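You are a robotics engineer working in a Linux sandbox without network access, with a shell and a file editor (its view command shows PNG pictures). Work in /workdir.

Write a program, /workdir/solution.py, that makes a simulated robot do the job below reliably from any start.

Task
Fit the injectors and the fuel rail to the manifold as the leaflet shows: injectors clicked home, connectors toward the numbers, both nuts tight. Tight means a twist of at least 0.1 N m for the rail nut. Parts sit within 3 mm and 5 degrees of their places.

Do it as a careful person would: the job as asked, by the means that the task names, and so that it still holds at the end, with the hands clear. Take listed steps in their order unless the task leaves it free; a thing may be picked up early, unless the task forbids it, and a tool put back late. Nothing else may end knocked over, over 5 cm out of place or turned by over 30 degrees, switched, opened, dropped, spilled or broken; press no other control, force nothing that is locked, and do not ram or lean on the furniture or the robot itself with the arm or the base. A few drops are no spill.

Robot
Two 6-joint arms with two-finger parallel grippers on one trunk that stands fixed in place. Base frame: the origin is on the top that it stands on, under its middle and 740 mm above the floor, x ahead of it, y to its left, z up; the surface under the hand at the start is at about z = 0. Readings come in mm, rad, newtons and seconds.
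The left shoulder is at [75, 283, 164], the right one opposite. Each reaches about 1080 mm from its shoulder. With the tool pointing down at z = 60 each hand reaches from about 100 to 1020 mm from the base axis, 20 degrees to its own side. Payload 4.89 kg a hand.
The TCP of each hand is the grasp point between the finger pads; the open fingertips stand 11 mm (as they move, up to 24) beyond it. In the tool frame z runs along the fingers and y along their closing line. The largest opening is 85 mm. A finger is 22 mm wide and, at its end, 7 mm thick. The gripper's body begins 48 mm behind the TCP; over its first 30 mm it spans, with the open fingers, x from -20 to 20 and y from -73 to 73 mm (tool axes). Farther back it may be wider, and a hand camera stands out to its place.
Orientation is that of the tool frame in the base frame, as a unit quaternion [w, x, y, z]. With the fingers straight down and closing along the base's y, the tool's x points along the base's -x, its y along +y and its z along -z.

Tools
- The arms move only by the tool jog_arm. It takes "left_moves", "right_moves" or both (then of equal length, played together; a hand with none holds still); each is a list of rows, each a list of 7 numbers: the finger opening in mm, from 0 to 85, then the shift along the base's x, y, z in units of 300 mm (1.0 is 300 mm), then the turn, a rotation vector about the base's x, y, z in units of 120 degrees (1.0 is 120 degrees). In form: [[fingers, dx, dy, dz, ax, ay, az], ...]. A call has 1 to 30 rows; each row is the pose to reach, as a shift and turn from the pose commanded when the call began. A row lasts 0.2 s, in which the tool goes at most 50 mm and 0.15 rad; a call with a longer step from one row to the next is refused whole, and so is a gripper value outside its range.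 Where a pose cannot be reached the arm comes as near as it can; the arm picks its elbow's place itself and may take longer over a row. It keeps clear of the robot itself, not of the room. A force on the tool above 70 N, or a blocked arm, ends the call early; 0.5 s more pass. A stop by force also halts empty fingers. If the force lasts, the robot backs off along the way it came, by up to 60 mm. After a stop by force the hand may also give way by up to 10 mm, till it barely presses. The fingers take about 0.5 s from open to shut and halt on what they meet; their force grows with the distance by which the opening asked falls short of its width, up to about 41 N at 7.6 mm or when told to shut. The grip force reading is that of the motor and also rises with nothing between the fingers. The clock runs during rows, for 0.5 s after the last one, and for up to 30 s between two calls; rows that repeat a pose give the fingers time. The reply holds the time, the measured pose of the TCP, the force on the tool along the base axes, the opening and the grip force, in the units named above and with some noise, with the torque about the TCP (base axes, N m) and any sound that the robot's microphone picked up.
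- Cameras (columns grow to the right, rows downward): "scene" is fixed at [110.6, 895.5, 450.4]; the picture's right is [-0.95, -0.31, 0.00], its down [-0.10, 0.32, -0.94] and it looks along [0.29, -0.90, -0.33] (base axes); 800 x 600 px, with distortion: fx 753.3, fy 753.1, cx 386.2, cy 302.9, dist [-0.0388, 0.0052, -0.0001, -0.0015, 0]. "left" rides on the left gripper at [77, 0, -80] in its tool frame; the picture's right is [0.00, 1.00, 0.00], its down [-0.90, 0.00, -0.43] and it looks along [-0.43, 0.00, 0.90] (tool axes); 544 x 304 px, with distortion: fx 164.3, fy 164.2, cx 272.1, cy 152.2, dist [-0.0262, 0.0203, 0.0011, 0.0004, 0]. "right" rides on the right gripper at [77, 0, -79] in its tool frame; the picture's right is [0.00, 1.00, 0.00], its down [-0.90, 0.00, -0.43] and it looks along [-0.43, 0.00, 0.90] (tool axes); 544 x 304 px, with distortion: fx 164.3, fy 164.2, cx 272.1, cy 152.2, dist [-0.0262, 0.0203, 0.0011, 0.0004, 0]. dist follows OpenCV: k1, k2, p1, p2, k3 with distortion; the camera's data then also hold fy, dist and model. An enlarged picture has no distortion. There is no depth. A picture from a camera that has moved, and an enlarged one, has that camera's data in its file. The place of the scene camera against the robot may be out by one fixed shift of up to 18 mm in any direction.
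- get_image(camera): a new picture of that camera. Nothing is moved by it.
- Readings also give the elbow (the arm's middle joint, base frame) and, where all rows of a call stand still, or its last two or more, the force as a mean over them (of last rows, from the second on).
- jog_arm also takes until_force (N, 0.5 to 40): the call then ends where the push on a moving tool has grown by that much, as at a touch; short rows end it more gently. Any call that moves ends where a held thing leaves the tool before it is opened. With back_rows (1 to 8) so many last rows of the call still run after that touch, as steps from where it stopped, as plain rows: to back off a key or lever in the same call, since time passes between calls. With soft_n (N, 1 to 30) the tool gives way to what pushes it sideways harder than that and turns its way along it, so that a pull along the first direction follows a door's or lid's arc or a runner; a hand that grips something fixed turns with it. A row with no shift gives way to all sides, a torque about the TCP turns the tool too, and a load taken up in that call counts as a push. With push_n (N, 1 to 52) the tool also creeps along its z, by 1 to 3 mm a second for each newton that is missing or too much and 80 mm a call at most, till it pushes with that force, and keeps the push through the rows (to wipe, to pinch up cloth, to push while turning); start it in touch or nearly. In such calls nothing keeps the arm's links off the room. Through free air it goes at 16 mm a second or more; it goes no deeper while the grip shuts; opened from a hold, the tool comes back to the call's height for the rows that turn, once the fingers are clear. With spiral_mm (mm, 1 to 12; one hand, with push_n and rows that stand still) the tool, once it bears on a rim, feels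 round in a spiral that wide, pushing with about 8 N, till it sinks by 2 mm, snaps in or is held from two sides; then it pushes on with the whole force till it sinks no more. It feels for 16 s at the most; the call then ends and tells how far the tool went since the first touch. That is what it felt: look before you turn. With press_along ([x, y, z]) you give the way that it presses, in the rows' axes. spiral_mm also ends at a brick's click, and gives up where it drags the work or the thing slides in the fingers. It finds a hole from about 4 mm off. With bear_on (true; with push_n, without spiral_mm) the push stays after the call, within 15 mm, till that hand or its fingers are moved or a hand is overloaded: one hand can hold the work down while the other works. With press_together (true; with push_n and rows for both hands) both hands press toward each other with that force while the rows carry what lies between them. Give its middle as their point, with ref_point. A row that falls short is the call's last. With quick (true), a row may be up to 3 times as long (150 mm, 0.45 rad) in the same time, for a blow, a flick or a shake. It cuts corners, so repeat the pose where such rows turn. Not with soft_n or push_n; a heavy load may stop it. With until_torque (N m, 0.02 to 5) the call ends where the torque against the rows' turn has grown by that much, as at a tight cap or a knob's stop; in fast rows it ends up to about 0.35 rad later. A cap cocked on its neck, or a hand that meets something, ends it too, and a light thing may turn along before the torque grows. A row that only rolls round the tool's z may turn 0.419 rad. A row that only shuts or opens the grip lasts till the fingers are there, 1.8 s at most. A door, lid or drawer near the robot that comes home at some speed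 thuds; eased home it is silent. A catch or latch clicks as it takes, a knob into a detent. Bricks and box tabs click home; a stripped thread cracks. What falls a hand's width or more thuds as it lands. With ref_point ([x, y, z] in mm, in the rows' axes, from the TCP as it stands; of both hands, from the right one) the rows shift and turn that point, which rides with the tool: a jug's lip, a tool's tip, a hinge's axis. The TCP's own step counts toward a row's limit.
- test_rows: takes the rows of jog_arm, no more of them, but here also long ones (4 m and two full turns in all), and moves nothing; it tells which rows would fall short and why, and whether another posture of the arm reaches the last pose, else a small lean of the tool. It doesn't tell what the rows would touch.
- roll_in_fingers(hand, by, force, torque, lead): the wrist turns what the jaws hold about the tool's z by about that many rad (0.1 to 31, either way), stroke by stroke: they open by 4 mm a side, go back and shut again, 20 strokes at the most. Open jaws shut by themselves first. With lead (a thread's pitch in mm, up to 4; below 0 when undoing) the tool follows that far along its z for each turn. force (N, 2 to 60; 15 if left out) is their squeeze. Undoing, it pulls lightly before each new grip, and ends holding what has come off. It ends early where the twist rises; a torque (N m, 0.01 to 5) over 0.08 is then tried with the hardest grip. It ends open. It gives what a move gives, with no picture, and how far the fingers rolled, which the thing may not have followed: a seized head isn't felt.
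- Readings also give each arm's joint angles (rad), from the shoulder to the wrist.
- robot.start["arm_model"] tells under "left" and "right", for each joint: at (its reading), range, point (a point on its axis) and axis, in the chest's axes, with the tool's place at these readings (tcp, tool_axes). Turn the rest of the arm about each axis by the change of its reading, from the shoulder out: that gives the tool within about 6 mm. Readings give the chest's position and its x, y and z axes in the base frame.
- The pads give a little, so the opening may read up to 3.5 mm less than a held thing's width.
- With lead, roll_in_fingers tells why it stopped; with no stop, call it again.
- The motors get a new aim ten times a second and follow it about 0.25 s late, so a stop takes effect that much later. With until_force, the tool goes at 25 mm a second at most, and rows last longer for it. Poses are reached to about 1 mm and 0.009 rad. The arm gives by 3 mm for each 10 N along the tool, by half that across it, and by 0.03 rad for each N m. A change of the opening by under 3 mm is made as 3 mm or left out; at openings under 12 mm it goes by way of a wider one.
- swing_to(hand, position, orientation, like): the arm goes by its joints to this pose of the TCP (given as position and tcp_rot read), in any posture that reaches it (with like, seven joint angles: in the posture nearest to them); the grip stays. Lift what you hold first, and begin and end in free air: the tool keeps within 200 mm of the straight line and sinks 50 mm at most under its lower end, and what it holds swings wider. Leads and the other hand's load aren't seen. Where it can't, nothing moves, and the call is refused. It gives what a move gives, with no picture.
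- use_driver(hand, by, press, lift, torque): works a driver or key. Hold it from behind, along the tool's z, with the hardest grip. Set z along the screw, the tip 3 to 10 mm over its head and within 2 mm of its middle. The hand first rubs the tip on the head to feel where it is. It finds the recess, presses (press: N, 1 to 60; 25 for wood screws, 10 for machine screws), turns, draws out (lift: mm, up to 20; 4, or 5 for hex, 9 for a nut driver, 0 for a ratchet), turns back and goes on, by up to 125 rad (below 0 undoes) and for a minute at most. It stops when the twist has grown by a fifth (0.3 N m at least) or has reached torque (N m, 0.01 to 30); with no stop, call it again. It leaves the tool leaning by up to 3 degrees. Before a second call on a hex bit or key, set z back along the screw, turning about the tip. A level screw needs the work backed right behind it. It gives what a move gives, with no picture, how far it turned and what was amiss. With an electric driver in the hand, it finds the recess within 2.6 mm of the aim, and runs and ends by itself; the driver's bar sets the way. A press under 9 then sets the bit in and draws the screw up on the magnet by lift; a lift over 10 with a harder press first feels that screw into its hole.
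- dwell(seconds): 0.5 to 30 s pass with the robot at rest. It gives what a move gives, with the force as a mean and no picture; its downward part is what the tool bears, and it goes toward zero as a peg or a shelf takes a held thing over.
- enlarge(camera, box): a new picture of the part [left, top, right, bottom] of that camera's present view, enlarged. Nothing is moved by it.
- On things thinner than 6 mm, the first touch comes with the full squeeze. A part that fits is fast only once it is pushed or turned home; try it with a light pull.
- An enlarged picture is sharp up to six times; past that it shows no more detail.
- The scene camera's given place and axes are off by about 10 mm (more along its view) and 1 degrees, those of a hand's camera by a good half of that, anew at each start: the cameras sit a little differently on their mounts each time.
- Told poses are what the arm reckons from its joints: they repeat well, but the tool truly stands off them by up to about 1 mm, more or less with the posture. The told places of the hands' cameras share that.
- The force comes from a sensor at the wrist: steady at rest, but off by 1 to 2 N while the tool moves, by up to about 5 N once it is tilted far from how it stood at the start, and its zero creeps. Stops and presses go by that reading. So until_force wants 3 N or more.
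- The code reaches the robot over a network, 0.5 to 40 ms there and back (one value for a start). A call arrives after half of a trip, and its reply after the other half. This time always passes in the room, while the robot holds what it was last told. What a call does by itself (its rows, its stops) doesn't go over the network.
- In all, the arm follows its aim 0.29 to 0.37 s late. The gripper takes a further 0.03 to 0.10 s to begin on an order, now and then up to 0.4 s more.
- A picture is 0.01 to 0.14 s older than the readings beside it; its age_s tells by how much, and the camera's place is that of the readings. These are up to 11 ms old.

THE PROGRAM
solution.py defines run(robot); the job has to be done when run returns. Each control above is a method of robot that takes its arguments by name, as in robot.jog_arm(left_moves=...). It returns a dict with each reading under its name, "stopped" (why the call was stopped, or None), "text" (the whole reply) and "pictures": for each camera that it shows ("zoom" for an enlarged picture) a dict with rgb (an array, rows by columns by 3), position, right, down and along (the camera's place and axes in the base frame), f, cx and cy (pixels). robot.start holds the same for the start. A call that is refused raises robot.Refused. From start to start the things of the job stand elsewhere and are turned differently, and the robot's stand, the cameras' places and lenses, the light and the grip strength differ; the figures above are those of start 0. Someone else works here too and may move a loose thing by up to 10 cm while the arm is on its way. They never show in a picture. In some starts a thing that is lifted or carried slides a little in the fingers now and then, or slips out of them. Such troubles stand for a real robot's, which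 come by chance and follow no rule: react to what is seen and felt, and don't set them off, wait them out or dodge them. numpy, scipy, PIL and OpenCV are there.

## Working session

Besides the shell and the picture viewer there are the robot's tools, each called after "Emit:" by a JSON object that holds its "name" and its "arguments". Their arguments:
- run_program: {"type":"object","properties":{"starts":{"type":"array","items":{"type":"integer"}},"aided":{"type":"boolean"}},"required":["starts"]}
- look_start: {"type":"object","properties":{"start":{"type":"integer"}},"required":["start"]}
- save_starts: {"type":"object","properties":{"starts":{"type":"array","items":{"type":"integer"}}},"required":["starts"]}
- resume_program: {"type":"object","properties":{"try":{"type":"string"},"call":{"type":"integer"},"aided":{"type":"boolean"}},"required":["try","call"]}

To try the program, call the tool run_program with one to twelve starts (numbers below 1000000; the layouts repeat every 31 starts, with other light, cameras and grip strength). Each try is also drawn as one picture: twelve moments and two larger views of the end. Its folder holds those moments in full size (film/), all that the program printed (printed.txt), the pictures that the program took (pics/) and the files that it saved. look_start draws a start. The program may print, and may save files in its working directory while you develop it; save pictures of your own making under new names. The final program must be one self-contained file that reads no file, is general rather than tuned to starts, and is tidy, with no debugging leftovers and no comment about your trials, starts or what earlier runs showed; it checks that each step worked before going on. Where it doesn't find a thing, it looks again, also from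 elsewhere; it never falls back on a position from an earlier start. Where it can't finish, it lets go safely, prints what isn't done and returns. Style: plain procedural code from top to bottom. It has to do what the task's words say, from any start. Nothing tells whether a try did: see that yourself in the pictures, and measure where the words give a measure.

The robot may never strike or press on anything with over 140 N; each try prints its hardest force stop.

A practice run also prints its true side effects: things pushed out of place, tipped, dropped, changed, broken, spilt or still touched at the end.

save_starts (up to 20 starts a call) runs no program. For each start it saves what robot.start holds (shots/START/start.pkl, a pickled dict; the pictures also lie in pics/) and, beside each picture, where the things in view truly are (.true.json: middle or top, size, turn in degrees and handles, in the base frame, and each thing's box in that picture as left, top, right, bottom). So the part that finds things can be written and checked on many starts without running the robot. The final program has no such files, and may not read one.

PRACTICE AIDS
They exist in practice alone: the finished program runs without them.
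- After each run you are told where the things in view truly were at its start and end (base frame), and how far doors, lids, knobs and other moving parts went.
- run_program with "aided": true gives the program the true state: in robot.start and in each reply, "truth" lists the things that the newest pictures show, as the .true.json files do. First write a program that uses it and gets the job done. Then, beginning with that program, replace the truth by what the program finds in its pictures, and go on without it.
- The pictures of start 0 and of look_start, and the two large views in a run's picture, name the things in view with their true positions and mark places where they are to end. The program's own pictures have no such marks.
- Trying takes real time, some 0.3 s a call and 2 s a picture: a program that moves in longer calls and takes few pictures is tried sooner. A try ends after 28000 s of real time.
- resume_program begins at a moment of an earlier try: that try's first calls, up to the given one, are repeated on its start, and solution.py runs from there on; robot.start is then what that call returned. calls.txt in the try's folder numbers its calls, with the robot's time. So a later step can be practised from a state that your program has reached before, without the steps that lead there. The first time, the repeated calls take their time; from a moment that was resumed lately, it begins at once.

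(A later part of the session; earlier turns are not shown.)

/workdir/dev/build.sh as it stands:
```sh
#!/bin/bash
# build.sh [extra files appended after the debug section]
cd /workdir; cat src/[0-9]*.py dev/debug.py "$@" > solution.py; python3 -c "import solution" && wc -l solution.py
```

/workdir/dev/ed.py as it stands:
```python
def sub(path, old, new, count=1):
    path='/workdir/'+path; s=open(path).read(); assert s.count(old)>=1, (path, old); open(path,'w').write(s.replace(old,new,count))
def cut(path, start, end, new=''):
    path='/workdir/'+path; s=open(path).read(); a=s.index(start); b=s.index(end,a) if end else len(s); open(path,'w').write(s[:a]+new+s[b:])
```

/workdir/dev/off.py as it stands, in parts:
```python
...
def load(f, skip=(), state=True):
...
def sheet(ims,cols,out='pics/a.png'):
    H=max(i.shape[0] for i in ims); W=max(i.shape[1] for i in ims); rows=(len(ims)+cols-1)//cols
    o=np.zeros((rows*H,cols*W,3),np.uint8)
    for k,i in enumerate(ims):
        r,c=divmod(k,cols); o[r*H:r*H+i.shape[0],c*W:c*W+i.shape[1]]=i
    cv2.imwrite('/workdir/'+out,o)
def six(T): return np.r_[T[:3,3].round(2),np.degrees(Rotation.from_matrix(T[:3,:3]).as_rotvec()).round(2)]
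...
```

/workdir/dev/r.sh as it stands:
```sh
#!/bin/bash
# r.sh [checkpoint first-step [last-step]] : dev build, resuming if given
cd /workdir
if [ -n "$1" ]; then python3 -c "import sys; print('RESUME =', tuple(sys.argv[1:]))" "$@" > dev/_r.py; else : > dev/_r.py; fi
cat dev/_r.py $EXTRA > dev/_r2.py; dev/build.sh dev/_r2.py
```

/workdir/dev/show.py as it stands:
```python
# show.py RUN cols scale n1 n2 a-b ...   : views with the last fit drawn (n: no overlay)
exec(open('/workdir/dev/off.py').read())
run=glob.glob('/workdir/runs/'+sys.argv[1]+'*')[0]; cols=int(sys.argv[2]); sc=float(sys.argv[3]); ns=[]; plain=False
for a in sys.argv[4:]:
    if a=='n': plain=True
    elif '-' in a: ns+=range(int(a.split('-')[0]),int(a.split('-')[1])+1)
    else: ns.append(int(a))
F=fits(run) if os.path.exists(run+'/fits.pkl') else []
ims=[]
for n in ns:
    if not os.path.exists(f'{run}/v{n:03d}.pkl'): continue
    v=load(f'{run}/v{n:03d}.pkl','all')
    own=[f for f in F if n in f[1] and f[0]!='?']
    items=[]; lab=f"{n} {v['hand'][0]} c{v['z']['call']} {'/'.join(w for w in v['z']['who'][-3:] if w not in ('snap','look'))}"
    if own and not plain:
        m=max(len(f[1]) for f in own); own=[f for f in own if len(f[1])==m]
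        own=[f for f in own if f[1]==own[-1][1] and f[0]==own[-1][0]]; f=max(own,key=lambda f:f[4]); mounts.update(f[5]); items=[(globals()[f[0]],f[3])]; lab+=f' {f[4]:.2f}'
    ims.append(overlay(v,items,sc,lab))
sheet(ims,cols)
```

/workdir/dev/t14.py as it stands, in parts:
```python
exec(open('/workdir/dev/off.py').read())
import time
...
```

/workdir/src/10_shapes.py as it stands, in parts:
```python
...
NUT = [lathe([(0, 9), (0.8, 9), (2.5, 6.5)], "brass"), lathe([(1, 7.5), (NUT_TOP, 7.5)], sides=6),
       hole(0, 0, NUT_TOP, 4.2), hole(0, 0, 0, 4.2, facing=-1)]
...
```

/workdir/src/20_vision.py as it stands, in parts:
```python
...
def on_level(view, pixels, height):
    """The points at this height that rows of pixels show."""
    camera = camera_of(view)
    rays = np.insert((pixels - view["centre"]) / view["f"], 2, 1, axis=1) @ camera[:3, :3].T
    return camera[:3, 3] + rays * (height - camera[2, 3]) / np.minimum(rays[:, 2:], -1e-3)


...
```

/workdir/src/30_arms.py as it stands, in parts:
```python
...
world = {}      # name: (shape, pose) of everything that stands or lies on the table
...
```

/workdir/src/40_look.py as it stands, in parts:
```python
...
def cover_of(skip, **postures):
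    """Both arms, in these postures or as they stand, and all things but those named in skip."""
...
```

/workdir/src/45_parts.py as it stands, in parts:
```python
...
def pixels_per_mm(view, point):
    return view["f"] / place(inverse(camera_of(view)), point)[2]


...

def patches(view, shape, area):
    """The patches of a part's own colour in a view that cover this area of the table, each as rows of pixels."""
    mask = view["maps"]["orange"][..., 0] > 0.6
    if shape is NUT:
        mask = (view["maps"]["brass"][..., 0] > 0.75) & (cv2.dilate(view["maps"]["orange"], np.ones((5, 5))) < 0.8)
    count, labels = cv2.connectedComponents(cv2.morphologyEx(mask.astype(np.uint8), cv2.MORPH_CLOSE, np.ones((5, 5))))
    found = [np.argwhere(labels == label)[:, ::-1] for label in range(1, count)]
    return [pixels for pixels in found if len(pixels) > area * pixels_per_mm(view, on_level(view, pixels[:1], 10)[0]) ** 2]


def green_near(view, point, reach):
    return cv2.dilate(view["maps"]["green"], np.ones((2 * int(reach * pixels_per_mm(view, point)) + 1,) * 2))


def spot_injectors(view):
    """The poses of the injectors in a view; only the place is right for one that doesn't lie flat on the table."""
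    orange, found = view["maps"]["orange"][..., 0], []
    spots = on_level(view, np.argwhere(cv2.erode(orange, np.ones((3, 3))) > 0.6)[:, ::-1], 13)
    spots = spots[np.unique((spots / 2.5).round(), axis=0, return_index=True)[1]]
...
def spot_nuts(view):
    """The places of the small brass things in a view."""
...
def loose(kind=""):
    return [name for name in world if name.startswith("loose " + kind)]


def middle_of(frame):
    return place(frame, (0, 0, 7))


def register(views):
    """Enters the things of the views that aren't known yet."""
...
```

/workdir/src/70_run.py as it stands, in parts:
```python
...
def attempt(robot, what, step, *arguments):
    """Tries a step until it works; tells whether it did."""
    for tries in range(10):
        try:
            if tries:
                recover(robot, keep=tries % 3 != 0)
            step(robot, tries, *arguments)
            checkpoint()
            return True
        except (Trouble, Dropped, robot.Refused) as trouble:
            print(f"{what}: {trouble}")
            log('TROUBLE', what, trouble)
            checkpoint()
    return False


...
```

```bash
cd /workdir && cut -c1-420 runs/021_start1/log.txt | grep -v "until_force': 8} |  | \[\]" | grep -v "   off " | awk -F'[c ]' '$2>=394' | sed 's/stopped in row [0-9]* ([a-z]* hand): //' | cut -c1-330; echo; grep -E "TROUBLE|seated|nut |REFUSED|eased|any pose" runs/021_start2/log.txt | cut -c1-200; tail -1 runs/021_start2/log.txt | cut -c1-50;  du -sh runs; df -h /workdir | tail -1
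```

```text
[c394 t798 r771]    jog_arm right {'until_force': 6} | the force on the tool changed by as much as  | [] [371.4, -45.3, 175.2] F [0.5, 0.5, 0.6] M [-0.05, 0.05, 0.0] op 12.8 50.8
[c394 t800 r771] touch [ 0.48 -0.86  8.49 -0.29 -0.08 -0.23]
[c395 t800 r773]    jog_arm right {'push_n': 10, 'press_along': [0.0, 0.0, -1.0], 'soft_n': 2} |  | [] [370.0, -44.7, 171.2] F [0.3, 2.4, 0.2] M [0.06, -0.02, 0.01] op 12.8 51.0
[c395 t802 r773] eased {'soft_n': 2} [ 0.35  0.65  4.49 -0.29 -0.2  -0.23]
[c396 t802 r780]    jog_arm right {'push_n': 10, 'press_along': [0.0, 0.0, -1.0], 'spiral_mm': 4} | it sank and bears again, or is held from two | ['the right tool went since the first touch: [-0.2, 0.1, -0.1]'] [370.2, -44.3, 165.6] F [0.5, -0.3, 0.5] M [0.01, 0.03, 0.02] op 12.8 50.6
[c396 t807 r780] eased {'spiral_mm': 4} [ 0.85  0.45 -1.11 -0.75 -0.31 -0.22]
[c401 t810 r784] seated [ 0.22  0.05 -0.86  0.   -0.   -0.15] 0.84 T-me [ 0.  -0.6  1.2] yaw -31.0 tilt 0/0
[c405 t819 r791] nut False [-0.05 -0.03  7.86  0.   -0.   -0.68] 0.78 T-me [-0.3 -0.8  0.1] yaw 30.0 tilt 0/0
[c408 t822 r849]    roll_in_fingers left {'hand': 'left', 'by': 19, 'force': 20, 'torque': 0.25, 'lead': np.float64(1.25)} |  | ['fingers rolled: 18.85', 'strokes: 7'] [371.2, 106.4, 163.0] F [0.7, 1.5, 0.2] M [-0.22, 0.05, 0.01] op 19.8 0.1
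[c412 t891 r856] nut False [-0.01 -0.06  4.2   0.   -0.   -1.37] 0.77 T-me [-0.3 -0.7 -0.2] yaw 29.0 tilt 0/0
[c415 t894 r929]    roll_in_fingers left {'hand': 'left', 'by': 19, 'force': 20, 'torque': 0.25, 'lead': np.float64(1.25)} |  | ['fingers rolled: 18.85', 'strokes: 7'] [370.9, 105.8, 158.3] F [0.7, 1.2, 0.4] M [-0.19, 0.03, -0.01] op 19.8 0.1
[c419 t963 r935] nut False [-0.03 -0.07  0.04  0.   -0.   -1.91] 0.82 T-me [-0.3 -0.7 -0. ] yaw 29.0 tilt 0/0
[c422 t967 r954]    roll_in_fingers left {'hand': 'left', 'by': 19, 'force': 20, 'torque': 0.25, 'lead': np.float64(1.25)} | the twist at the wrist rose to the torque asked for | ['fingers rolled: 0.157', 'strokes: 2', 'stopped: the twist at the wrist rose to the torque asked for'] [371.2, 106.1, 159.9] F [0.5, 1.4, 0.0] M [-0.2
[c423 t978 r970]    roll_in_fingers left {'hand': 'left', 'by': 3, 'force': 20, 'torque': 0.25, 'lead': np.float64(1.25)} | the twist at the wrist rose to the torque asked for | ['fingers rolled: 0.017', 'strokes: 2', 'stopped: the twist at the wrist rose to the torque asked for'] [371.3, 106.0, 159.9] F [0.7, 1.4, -0.2] M [-0.2
[c426 t992 r973] nut True [-0.02 -0.01 -0.02  0.   -0.   37.07] 0.78 T-me [-0.3 -0.8  0. ] yaw 7.0 tilt 0/0
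[c429 t1000 r979] nut False [-0.01  0.02  7.62  0.   -0.   -1.98] 0.81 T-me [ 0.1 -0.4  0.4] yaw -31.0 tilt 0/0
[c432 t1003 r1037]    roll_in_fingers right {'hand': 'right', 'by': 19, 'force': 20, 'torque': 0.25, 'lead': np.float64(1.25)} |  | ['fingers rolled: 18.675', 'strokes: 7'] [371.0, -46.1, 163.0] F [0.3, -0.4, -0.7] M [0.04, 0.04, 0.01] op 19.8 0.0
[c436 t1072 r1043] nut False [ 0.02 -0.01  3.5  -0.    0.    7.85] 0.83 T-me [ 0.1 -0.3  0.5] yaw -22.0 tilt 0/0
[c439 t1076 r1112]    roll_in_fingers right {'hand': 'right', 'by': 19, 'force': 20, 'torque': 0.25, 'lead': np.float64(1.25)} |  | ['fingers rolled: 17.802', 'strokes: 7'] [370.6, -46.0, 160.6] F [0.1, -0.2, -0.5] M [0.02, -0.01, -0.01] op 19.8 0.1
[c442 t1142 r1117] nut False [ 0.03 -0.01 -0.05  0.    0.    6.95] 0.74 T-me [ 0.1 -0.3  0.1] yaw 38.0 tilt 0/0
[c445 t1145 r1141]    roll_in_fingers right {'hand': 'right', 'by': 19, 'force': 20, 'torque': 0.25, 'lead': np.float64(1.25)} | the twist at the wrist rose to the torque asked for | ['fingers rolled: 1.361', 'strokes: 3', 'stopped: the twist at the wrist rose to the torque asked for'] [370.8, -46.4, 159.5] F [-0.2, -0.1, -0.9] 
[c446 t1158 r1158]    roll_in_fingers right {'hand': 'right', 'by': 3, 'force': 20, 'torque': 0.25, 'lead': np.float64(1.25)} | the twist at the wrist rose to the torque asked for | ['fingers rolled: 0.017', 'strokes: 2', 'stopped: the twist at the wrist rose to the torque asked for'] [370.7, -46.2, 159.5] F [0.5, -0.2, -0.6] M 
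[c449 t1174 r1163] nut True [ -0.01  -0.02   0.11   0.    -0.   -23.03] 0.78 T-me [ 0.1 -0.3 -0.1] yaw -53.0 tilt 0/0

   loose nut 4 [388.7  -49.53   0.     0.     0.     0.  ] T-me [-1.7 -1.5  0. ] yaw 148.0 tilt 0/0 
   loose nut 5 [206.86  66.83   0.     0.     0.     0.  ] T-me [-1.9  0.2  0. ] yaw 38.0 tilt 0/0
[c88 t180 r165] seated True [ 0.49  0.01 -0.02 -0.45  0.29 -0.07] 0.86 T-me [-1.6 -1.1  0.1] yaw -90.0 tilt 0/1
[c126 t247 r233] seated True [ 0.16  0.67 -0.32 -0.02  0.07 -0.89] 0.86 T-me [-0.5 -0.5  0.3] yaw -91.0 tilt 0/0
[c164 t311 r296] seated True [-0.03  0.53 -0.74 -0.2  -0.03 -0.75] 0.83 T-me [-0.5 -0.6  0.7] yaw -91.0 tilt 0/0
[c200 t375 r360] seated True [-0.53  0.49 -0.39 -0.05  0.11 -0.92] 0.83 T-me [-0.7 -0.7  0.4] yaw -91.0 tilt 0/0
[c218 t412 r399] eased {'soft_n': 2} [-1.22  0.89  1.68  0.83  0.25 -0.04]
[c223 t417 r405] seated [-1.68  1.11  2.4   1.14  2.38 -0.01] 0.76 T-me [ 1.5 -2.3 -1.4] yaw -90.0 tilt 1/3
[c229 t431 r419] any pose [205.52  67.37   0.65   1.14   0.77   7.59] 0.79 0.94 T-me [-0.6 -0.2 -0.6] yaw 38.0 tilt 0/1
[c247 t466 r453] seated [-0.22  0.1  -0.05 -0.   -0.    0.  ] 0.86 T-me [-0.3 -0.7  0.4] yaw 150.0 tilt 0/0
[c252 t475 r463] any pose [386.69 -49.45   0.14   0.26   0.07  -0.6 ] 0.82 0.8 T-me [ 0.3 -1.5 -0.1] yaw 148.0 tilt 0/0
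[c268 t498 r487] seated [ 0.34 -0.16  0.29  0.   -0.    0.31] 0.86 T-me [-0.1 -0.8  0. ] yaw 150.0 tilt 0/0
[c272 t506 r494] nut False [-0.02 -0.14  6.91  0.   -0.   -2.25] 0.82 T-me [-1.4 -0.8  1.1] yaw 150.0 tilt 0/0
[c279 t579 r565] nut False [-0.03 -0.21  3.87  0.   -0.   17.37] 0.82 T-me [-1.4 -0.7  0.1] yaw 167.0 tilt 0/0
[c285 t650 r641] nut False [ -0.06  -0.21   0.39   0.01   0.   -42.15] 0.88 T-me [-1.4 -0.7 -0.4] yaw -133.0 tilt 0/0
[c292 t684 r685] nut True [-0.1  -0.21  0.41  0.   -0.   37.98] 0.86 T-me [-1.3 -0.7 -0.4] yaw 128.0 tilt 0/0
[c295 t692 r692] nut False [-0.06 -0.07  8.11  0.    0.   -0.36] 0.79 T-me [ 0.3 -0.9 -0.1] yaw 150.0 tilt 0/0
[c302 t765 r758] nut False [  0.06   0.07   2.79   0.01  -0.   -39.64] 0.93 T-me [ 0.1 -1.   1.2] yaw 169.0 tilt 0/0
[c308 t836 r834] nut False [ 0.02 -0.05  0.18  0.    0.   20.52] 0.84 T-me [ 0.2 -0.9 -0.2] yaw -130.0 tilt 0/0
[c315 t871 r880] nut True [  0.01  -0.03   0.08   0.     0.   -19.98] 0.88 T-me [ 0.2 -0.9 -0.1] yaw 130.0 tilt 0/0
[c315 t871 r880] nut True [  0.01  -0.03   0.08   
687M	runs
/dev/vda        252G  2.2G   80G   3% /
```

```bash
cd /workdir && cat > dev/vn.py <<'E'
# vn.py RUN call-from call-to : view numbers
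import sys,glob,pickle
run=glob.glob('/workdir/runs/'+sys.argv[1]+'*')[0]
for f in sorted(glob.glob(run+'/v*.pkl')):
    z=pickle.load(open(f,'rb'))
    if int(sys.argv[2])<=z['call']<=int(sys.argv[3]): print(int(f[-7:-4]), z['call'], z['hand'][0], '/'.join(w for w in z['who'][-4:] if w not in('snap','look')), end='; ')
E
python3 dev/vn.py 021_start1 244 256; echo; python3 dev/vn.py 021_start1 350 384
```

```text
79 244 l attempt/fit_injector/both_views; 80 245 r attempt/fit_injector/both_views; 81 248 l pick/inspect; 82 251 l look_around/scan; 83 255 l pick/inspect; 
112 352 r pick/inspect; 113 355 r look_around/scan; 114 359 l survey/scan; 115 362 l survey/scan; 116 364 l survey/scan; 117 366 l survey/scan; 118 370 r survey/scan; 119 372 r survey/scan; 120 374 r survey/scan; 121 376 r survey/scan; 122 379 l pick/inspect; 123 381 l pick/inspect; 124 384 r start_nut/fetch/pick; 
```

```bash
cd /workdir && python3 dev/show.py 021_start1 3 0.75 n 81 82 112 113 122 123
```

```text
(no output)
```

View /workdir/pics/a.png

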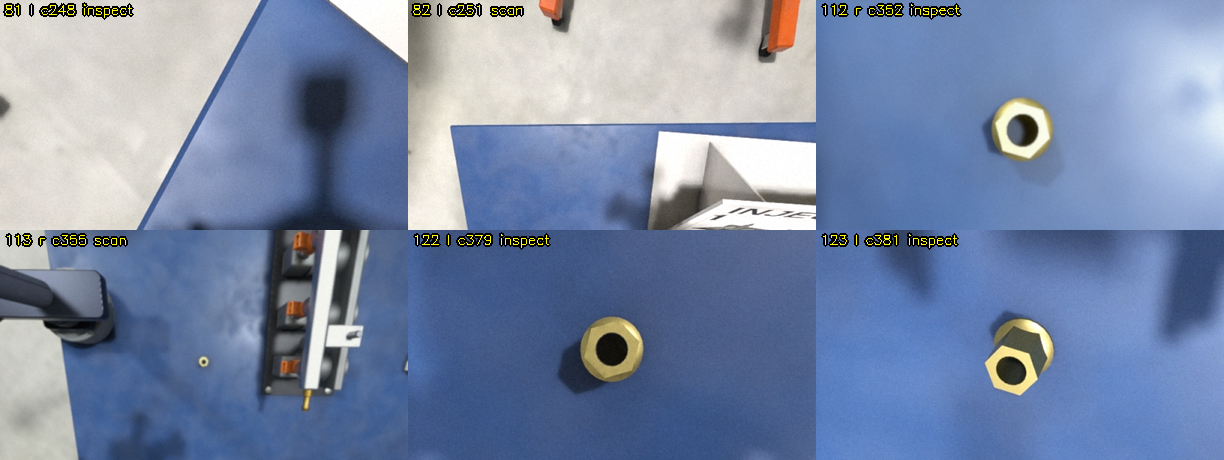

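```bash
cd /workdir && cat > dev/t16.py <<'E'
exec(open('/workdir/dev/off.py').read())
ims=[]
for n in (112,113,122):
    v=load(f'runs/021_start1/v{n:03d}.pkl','loose')
    print(n,[six(f) for f in spot_nuts(v)],[len(p)/pixels_per_mm(v,on_level(v,p[:1],10)[0])**2 for p in patches(v,NUT,3)])
    ims.append(cv2.cvtColor((v['maps']['brass'][...,0]*255).astype(np.uint8),cv2.COLOR_GRAY2BGR))
sheet(ims,3)
z=pickle.load(open('runs/021_start1/v081.pkl','rb')); print({k:six(T)[:3] for k,(s,T) in z['world'].items() if 'loose' in k})
E
python3 dev/t16.py; ls shots | head -40; python3 - <<'E'
import glob,cv2,numpy as np
ims=[cv2.resize(cv2.imread(sorted(glob.glob(f'/workdir/shots/{k}/pics/*scene.png'))[0]),(266,200)) for k in range(20)]
cv2.imwrite('/workdir/pics/b.png',np.vstack([np.hstack(ims[r*5:r*5+5]) for r in range(4)]))
E
```

```text
112 [] [np.float64(36.17508771276621), np.float64(24.384593758200996), np.float64(6.346160930946019), np.float64(6.32311275047798)]
113 [] [np.float64(378.56811010941783)]
122 [array([199.49, -77.73,   0.  ,   0.  ,   0.  ,   0.  ])] [np.float64(171.81271170842095)]
{'loose rail': array([ 416.13, -312.49,    0.  ]), 'loose nut 4': array([198.73, -76.72,   0.  ]), 'loose nut 5': array([246.88, -95.41,   0.  ]), 'loose injector 10': array([105.91,  63.67,  10.33]), 'loose injector 12': array([782.27, 386.02,  13.  ])}
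0
1
10
11
12
13
14
15
16
17
18
19
2
3
4
5
6
7
8
9
```

View /workdir/pics/a.png

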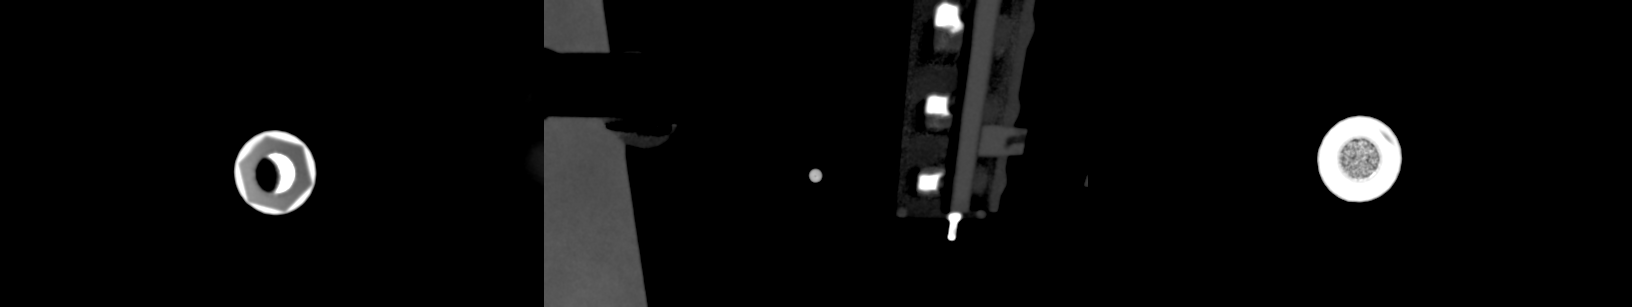

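View /workdir/pics/b.png

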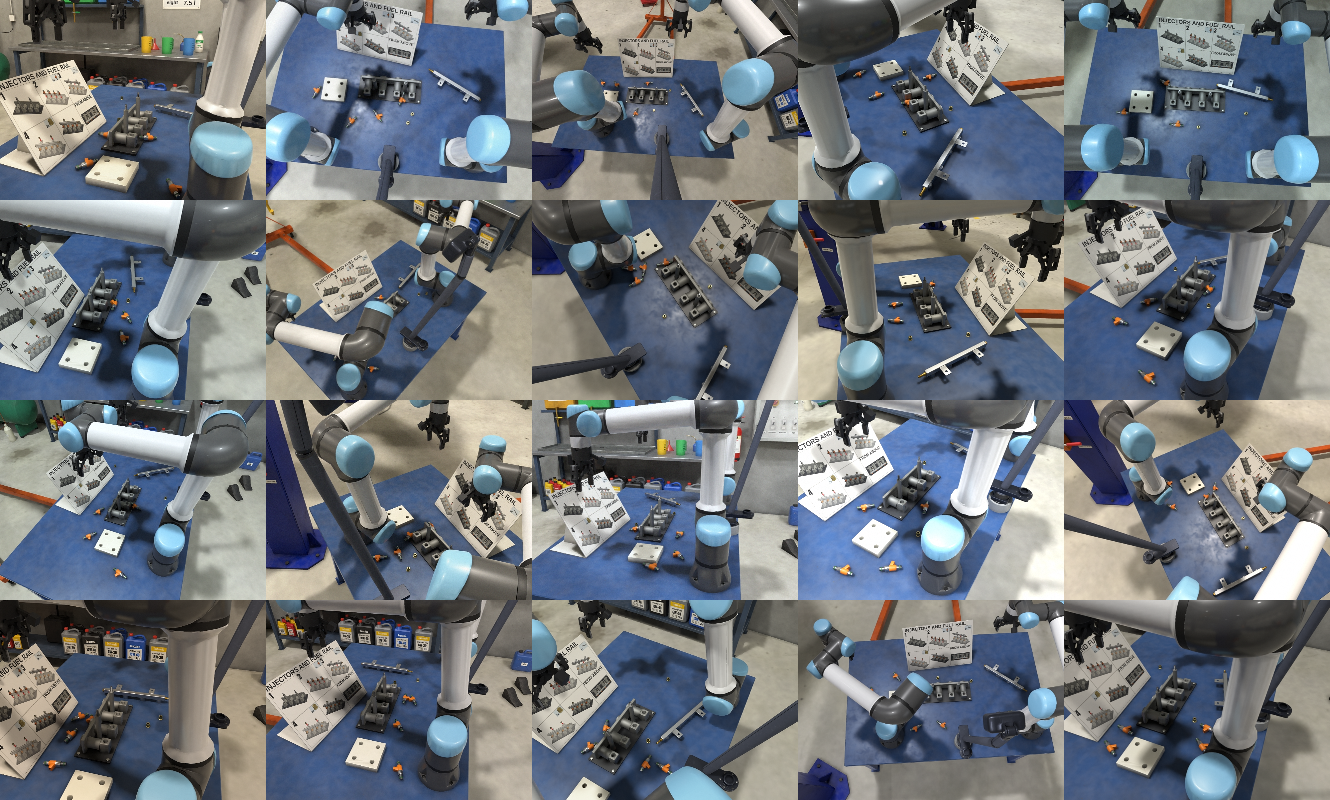

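```bash
cd /workdir && python3 - <<'E'
exec(open('dev/ed.py').read())
cut('src/45_parts.py','def patches','def green_near','''def patches(view, shape, area):
    """The patches of a part's own colour in a view that cover this area of the table, each as rows of pixels."""
    layer, limits = view["maps"]["orange"][..., 0], (0.6,)
    if shape is NUT:
        # Brass that glares is nearly white, so the pale parts of a patch may count too.
        layer, limits = view["maps"]["brass"][..., 0] * (cv2.dilate(layer, np.ones((5, 5))) < 0.8), (0.3, 0.72)
    found = []
    for limit in limits:
        count, labels = cv2.connectedComponents(cv2.morphologyEx((layer > limit).astype(np.uint8), cv2.MORPH_CLOSE, np.ones((5, 5))))
        for label in np.unique(labels[(layer > 0.58) & (labels > 0)]):
            pixels = np.argwhere(labels == label)[:, ::-1]
            scale = pixels_per_mm(view, on_level(view, pixels[:1], 10)[0])
            if len(pixels) > area * scale ** 2 and np.ptp(pixels, axis=0).max() < (40 if shape is NUT else 70) * scale:
                found.append(pixels)
    return found


''')
sub('src/70_run.py','range(10)','range(14)')
E
sed -i 's/count, labels = cv2.connectedComponents(cv2.morphologyEx((layer/_, labels = cv2.connectedComponents(cv2.morphologyEx((layer/' src/45_parts.py
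cat > dev/t17.py <<'E'
# nut spotting on all survey views of the runs
exec(open('/workdir/dev/off.py').read())
for run in sys.argv[1:]:
    run=glob.glob('runs/'+run+'*')[0]; seen=[]
    for f in sorted(glob.glob(run+'/v*.pkl')):
        z=pickle.load(open(f,'rb'))
        if 'scan' not in z['who'] and 'inspect' not in z['who']: continue
        v=load(f,'loose'); v['cover']=cover_of(loose())
        T=[t['centre'] for t in z['truth'] or [] if 'nut' in t['name']]
        for s in spot_nuts(v):
            d=min([np.linalg.norm(s[:2,3]-np.array(t[:2])) for t in T] or [99])
            seen.append(f"{f[-7:-4]}:{d:.0f}" if d<15 else f"{f[-7:-4]}:FALSE{s[:2,3].round()}")
    print(run,' '.join(seen))
E
python3 dev/t17.py 021_start1 021_start2 019_start2; dev/r.sh
```

```text
runs/021_start1 017:1 017:1 017:1 018:FALSE[ 487. -173.] 018:FALSE[ 489. -173.] 019:FALSE[ 486. -182.] 020:FALSE[ 355. -453.] 020:FALSE[193. 224.] 021:FALSE[313. 426.] 021:FALSE[329. 434.] 021:3 021:3 021:FALSE[182. 212.] 021:FALSE[217.  70.] 021:2 021:3 023:FALSE[326. 427.] 023:FALSE[199.  64.] 023:FALSE[179. 207.] 024:FALSE[328. 427.] 031:2 031:3 031:1 031:2 037:2 037:2 037:1 037:1 038:1 038:2 038:FALSE[ 181. -170.] 038:5 039:2 039:FALSE[ 179. -166.] 039:3 041:FALSE[97. 73.] 041:1 041:1 041:FALSE[253. 197.] 041:FALSE[253. 200.] 042:FALSE[327. 435.] 042:FALSE[113.  69.] 042:FALSE[253. 200.] 043:3 043:3 043:3 043:3 044:FALSE[316. 425.] 044:FALSE[238. 182.] 094:1 095:1 095:1 097:4 097:FALSE[ 280. -161.] 097:FALSE[ 583. -163.] 097:6 097:FALSE[ 279. -160.] 098:7 098:2 098:7 099:2 099:9 105:1 105:0 105:1 105:1 105:2 106:1 106:1 106:3 112:1 112:1 113:1 114:2 114:5 118:3 118:2 122:1 122:1 123:2 123:5 123:3
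runs/021_start2 017:FALSE[ 170. -293.] 017:4 017:4 018:FALSE[ 168. -287.] 018:FALSE[ 435. -131.] 018:3 018:FALSE[ 166. -288.] 018:FALSE[ 435. -132.] 018:3 019:2 019:3 019:FALSE[ 429. -141.] 019:2 019:4 020:FALSE[ 178. -295.] 020:3 020:3 020:2 021:FALSE[182. 208.] 021:1 021:3 021:2 022:3 022:3 023:FALSE[427. 510.] 024:FALSE[431. 535.] 024:FALSE[431. 511.] 024:3 024:2 070:3 070:3 076:1 076:1 077:4 077:4 077:4 077:4 083:1 083:1 084:3 084:6 084:3 084:5
runs/019_start2 017:FALSE[ 170. -293.] 017:4 017:4 018:FALSE[ 167. -288.] 018:1 018:FALSE[ 434. -131.] 018:2 019:2 019:3 019:FALSE[ 429. -142.] 019:3 019:5 020:FALSE[ 177. -295.] 020:2 020:3 020:FALSE[ 176. -296.] 021:1 021:FALSE[429. 537.] 021:FALSE[419. 415.] 021:FALSE[426. 393.] 021:3 021:2 022:FALSE[422. 413.] 022:FALSE[418. 391.] 022:4 022:FALSE[417. 391.] 022:2 024:FALSE[433. 535.] 024:2 024:FALSE[418. 383.] 024:2 030:3 030:3 031:2 031:2 032:1 032:3 032:FALSE[449. 138.] 032:FALSE[446. 162.] 032:2 033:1 033:4 033:3 034:1 034:FALSE[419. 416.] 034:3 034:2 035:3 035:FALSE[417. 415.] 035:FALSE[421. 538.] 035:3 036:FALSE[432. 535.] 036:FALSE[431. 507.] 037:FALSE[430. 535.] 037:FALSE[430. 510.] 037:3 037:2 043:2 043:2 044:FALSE[193. 142.] 044:2 044:2 044:FALSE[200. 142.] 046:2 046:3 047:2 047:FALSE[137. 150.] 047:FALSE[ 27. 186.] 047:2 047:3 048:2 048:1 048:2 048:1 049:3 049:3 049:FALSE[150. 145.] 049:FALSE[ 76. 148.] 049:FALSE[ 78. 130.] 049:3 049:2 049:FALSE[ 78. 148.] 050:FALSE[419. 533.] 050:FALSE[405. 411.] 050:4 050:4 051:FALSE[419. 390.] 053:1 053:1 054:1 054:1 054:2 092:2 092:3 093:2 093:4 093:3 093:5 094:FALSE[  77. -313.] 094:2 094:1 094:2 094:1 095:3 095:3 096:4 096:2 099:2 099:2 100:1 100:6 100:7 101:2 101:2 102:1 102:8 102:7 103:2 103:2 105:FALSE[  76. -309.] 105:FALSE[ 338. -155.] 105:FALSE[ 338. -153.] 107:2 108:FALSE[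  80. -308.] 108:1 108:4 108:FALSE[  80. -308.] 108:FALSE[169. 156.] 108:3 109:1 109:3 109:2 110:2 110:2 113:2 113:1 114:3 114:2 114:FALSE[ 335. -165.] 115:2 115:2 116:2 116:2 116:FALSE[ 335. -166.] 117:1 117:2 118:2 118:2 118:FALSE[ 335. -166.] 119:2 119:2 120:2 120:2 120:FALSE[ 335. -165.] 121:FALSE[  72. -306.] 122:3 122:3 123:2 123:3 123:FALSE[161. 146.] 123:2 123:4 124:FALSE[  73. -315.] 124:2 124:1 124:2 124:1 125:2 125:2 125:2 125:2 126:3 126:3 128:3 128:2 129:2 129:2 130:2 130:2 130:FALSE[ 334. -167.] 131:FALSE[  76. -309.] 133:2 134:FALSE[  78. -311.] 134:1 134:1 134:FALSE[  77. -311.] 134:1 135:1 135:4 135:3 136:2 136:2 139:2 139:2
1752 solution.py
```

```bash
cd /workdir && python3 - <<'E'
exec(open('dev/ed.py').read())
cut('src/45_parts.py','def patches','def green_near','''def patches(view, shape, area):
    """The patches of a part's own colour in a view that cover this area of the table, each as rows of pixels."""
    colour = view["maps"]["orange"][..., 0]
    masks = [colour > 0.6]
    if shape is NUT:
        # Brass that glares is nearly white, so a patch that stands by itself may be pale in part.
        brass = view["maps"]["brass"][..., 0]
        colour = brass * (cv2.dilate(colour, np.ones((5, 5))) < 0.8)
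        masks = [brass > 0.3, colour > 0.72]
    found = []
    for mask in masks:
        _, labels = cv2.connectedComponents(cv2.morphologyEx(mask.astype(np.uint8), cv2.MORPH_CLOSE, np.ones((5, 5))))
        for label in np.unique(labels[(colour > 0.58) & (labels > 0)]):
            pixels = np.argwhere(labels == label)[:, ::-1]
            scale = pixels_per_mm(view, on_level(view, pixels[:1], 10)[0])
            if len(pixels) > area * scale ** 2 and np.ptp(pixels, axis=0).max() < (34 if shape is NUT else 70) * scale:
                found.append(pixels)
    return found


''')
E
cat > dev/t17.py <<'E'
# register on the first survey of the runs
exec(open('/workdir/dev/off.py').read())
for run in [r for a in sys.argv[1:] for r in sorted(glob.glob('runs/'+a+'*'))]:
    fs=[f for f in sorted(glob.glob(run+'/v*.pkl')) if 'survey' in pickle.load(open(f,'rb'))['who']][:8]
    if not fs: continue
    vs=[load(f,'loose') for f in fs]
    T={tuple(t['centre']):t['name'] for v in vs for t in v['z']['truth'] or []}
    register(vs); out=[]
    for n in loose():
        k=n.split()[1]; c=middle_of(world[n][1])
        d=min([np.linalg.norm(c[:2]-np.array(p[:2])) for p,nm in T.items() if k in nm and 'leaflet' not in nm] or [99])
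        out.append(f"{k[0]}{d:.0f}" if d<25 else f"FALSE {k}{c[:2].round()}")
    print(run,' '.join(out))
E
python3 dev/t17.py 021 019 012; dev/r.sh
```

```text
runs/021_start1 r21 i10 i9 i11 i9 n1 n1
runs/021_start2 r21 i12 i11 i11 i10 n1 n2
runs/019_start1 r21 i9 i11 i9 i8 n1 n2
runs/019_start2 r21 i10 i9 i12 i10 n1 n2
runs/012_start1 r21 i8 i9 i11 i9 n1 n1
runs/012_start11 r22 i12 i9 i10 i8 FALSE nut[320. 462.] n3 n0 FALSE nut[243. 459.] FALSE nut[316. 386.]
runs/012_start3 r22 i9 i10 i9 i11 i23 n1 n1 FALSE nut[299. 282.]
runs/012_start4 r23 i11 i9 i11 i10 n0 n1
runs/012_start5 r21 i10 i14 i10 i11 n1 n3
runs/012_start6 r22 i10 i11 i12 i9 n2 FALSE nut[270. 189.] FALSE nut[267. 263.] n0
runs/012_start7 r23 i10 i11 i10 i11 n0 n1 FALSE nut[302. 395.] FALSE nut[374. 396.]
runs/012_start8 r23 i10 i10 i7 i9 n1 FALSE nut[300. 287.] FALSE nut[301. 360.] n2 FALSE nut[375. 368.] FALSE nut[374. 295.]
runs/012_start9 r21 i10 i11 i10 i7 n0 n1 FALSE nut[320. 365.]
1755 solution.py
```

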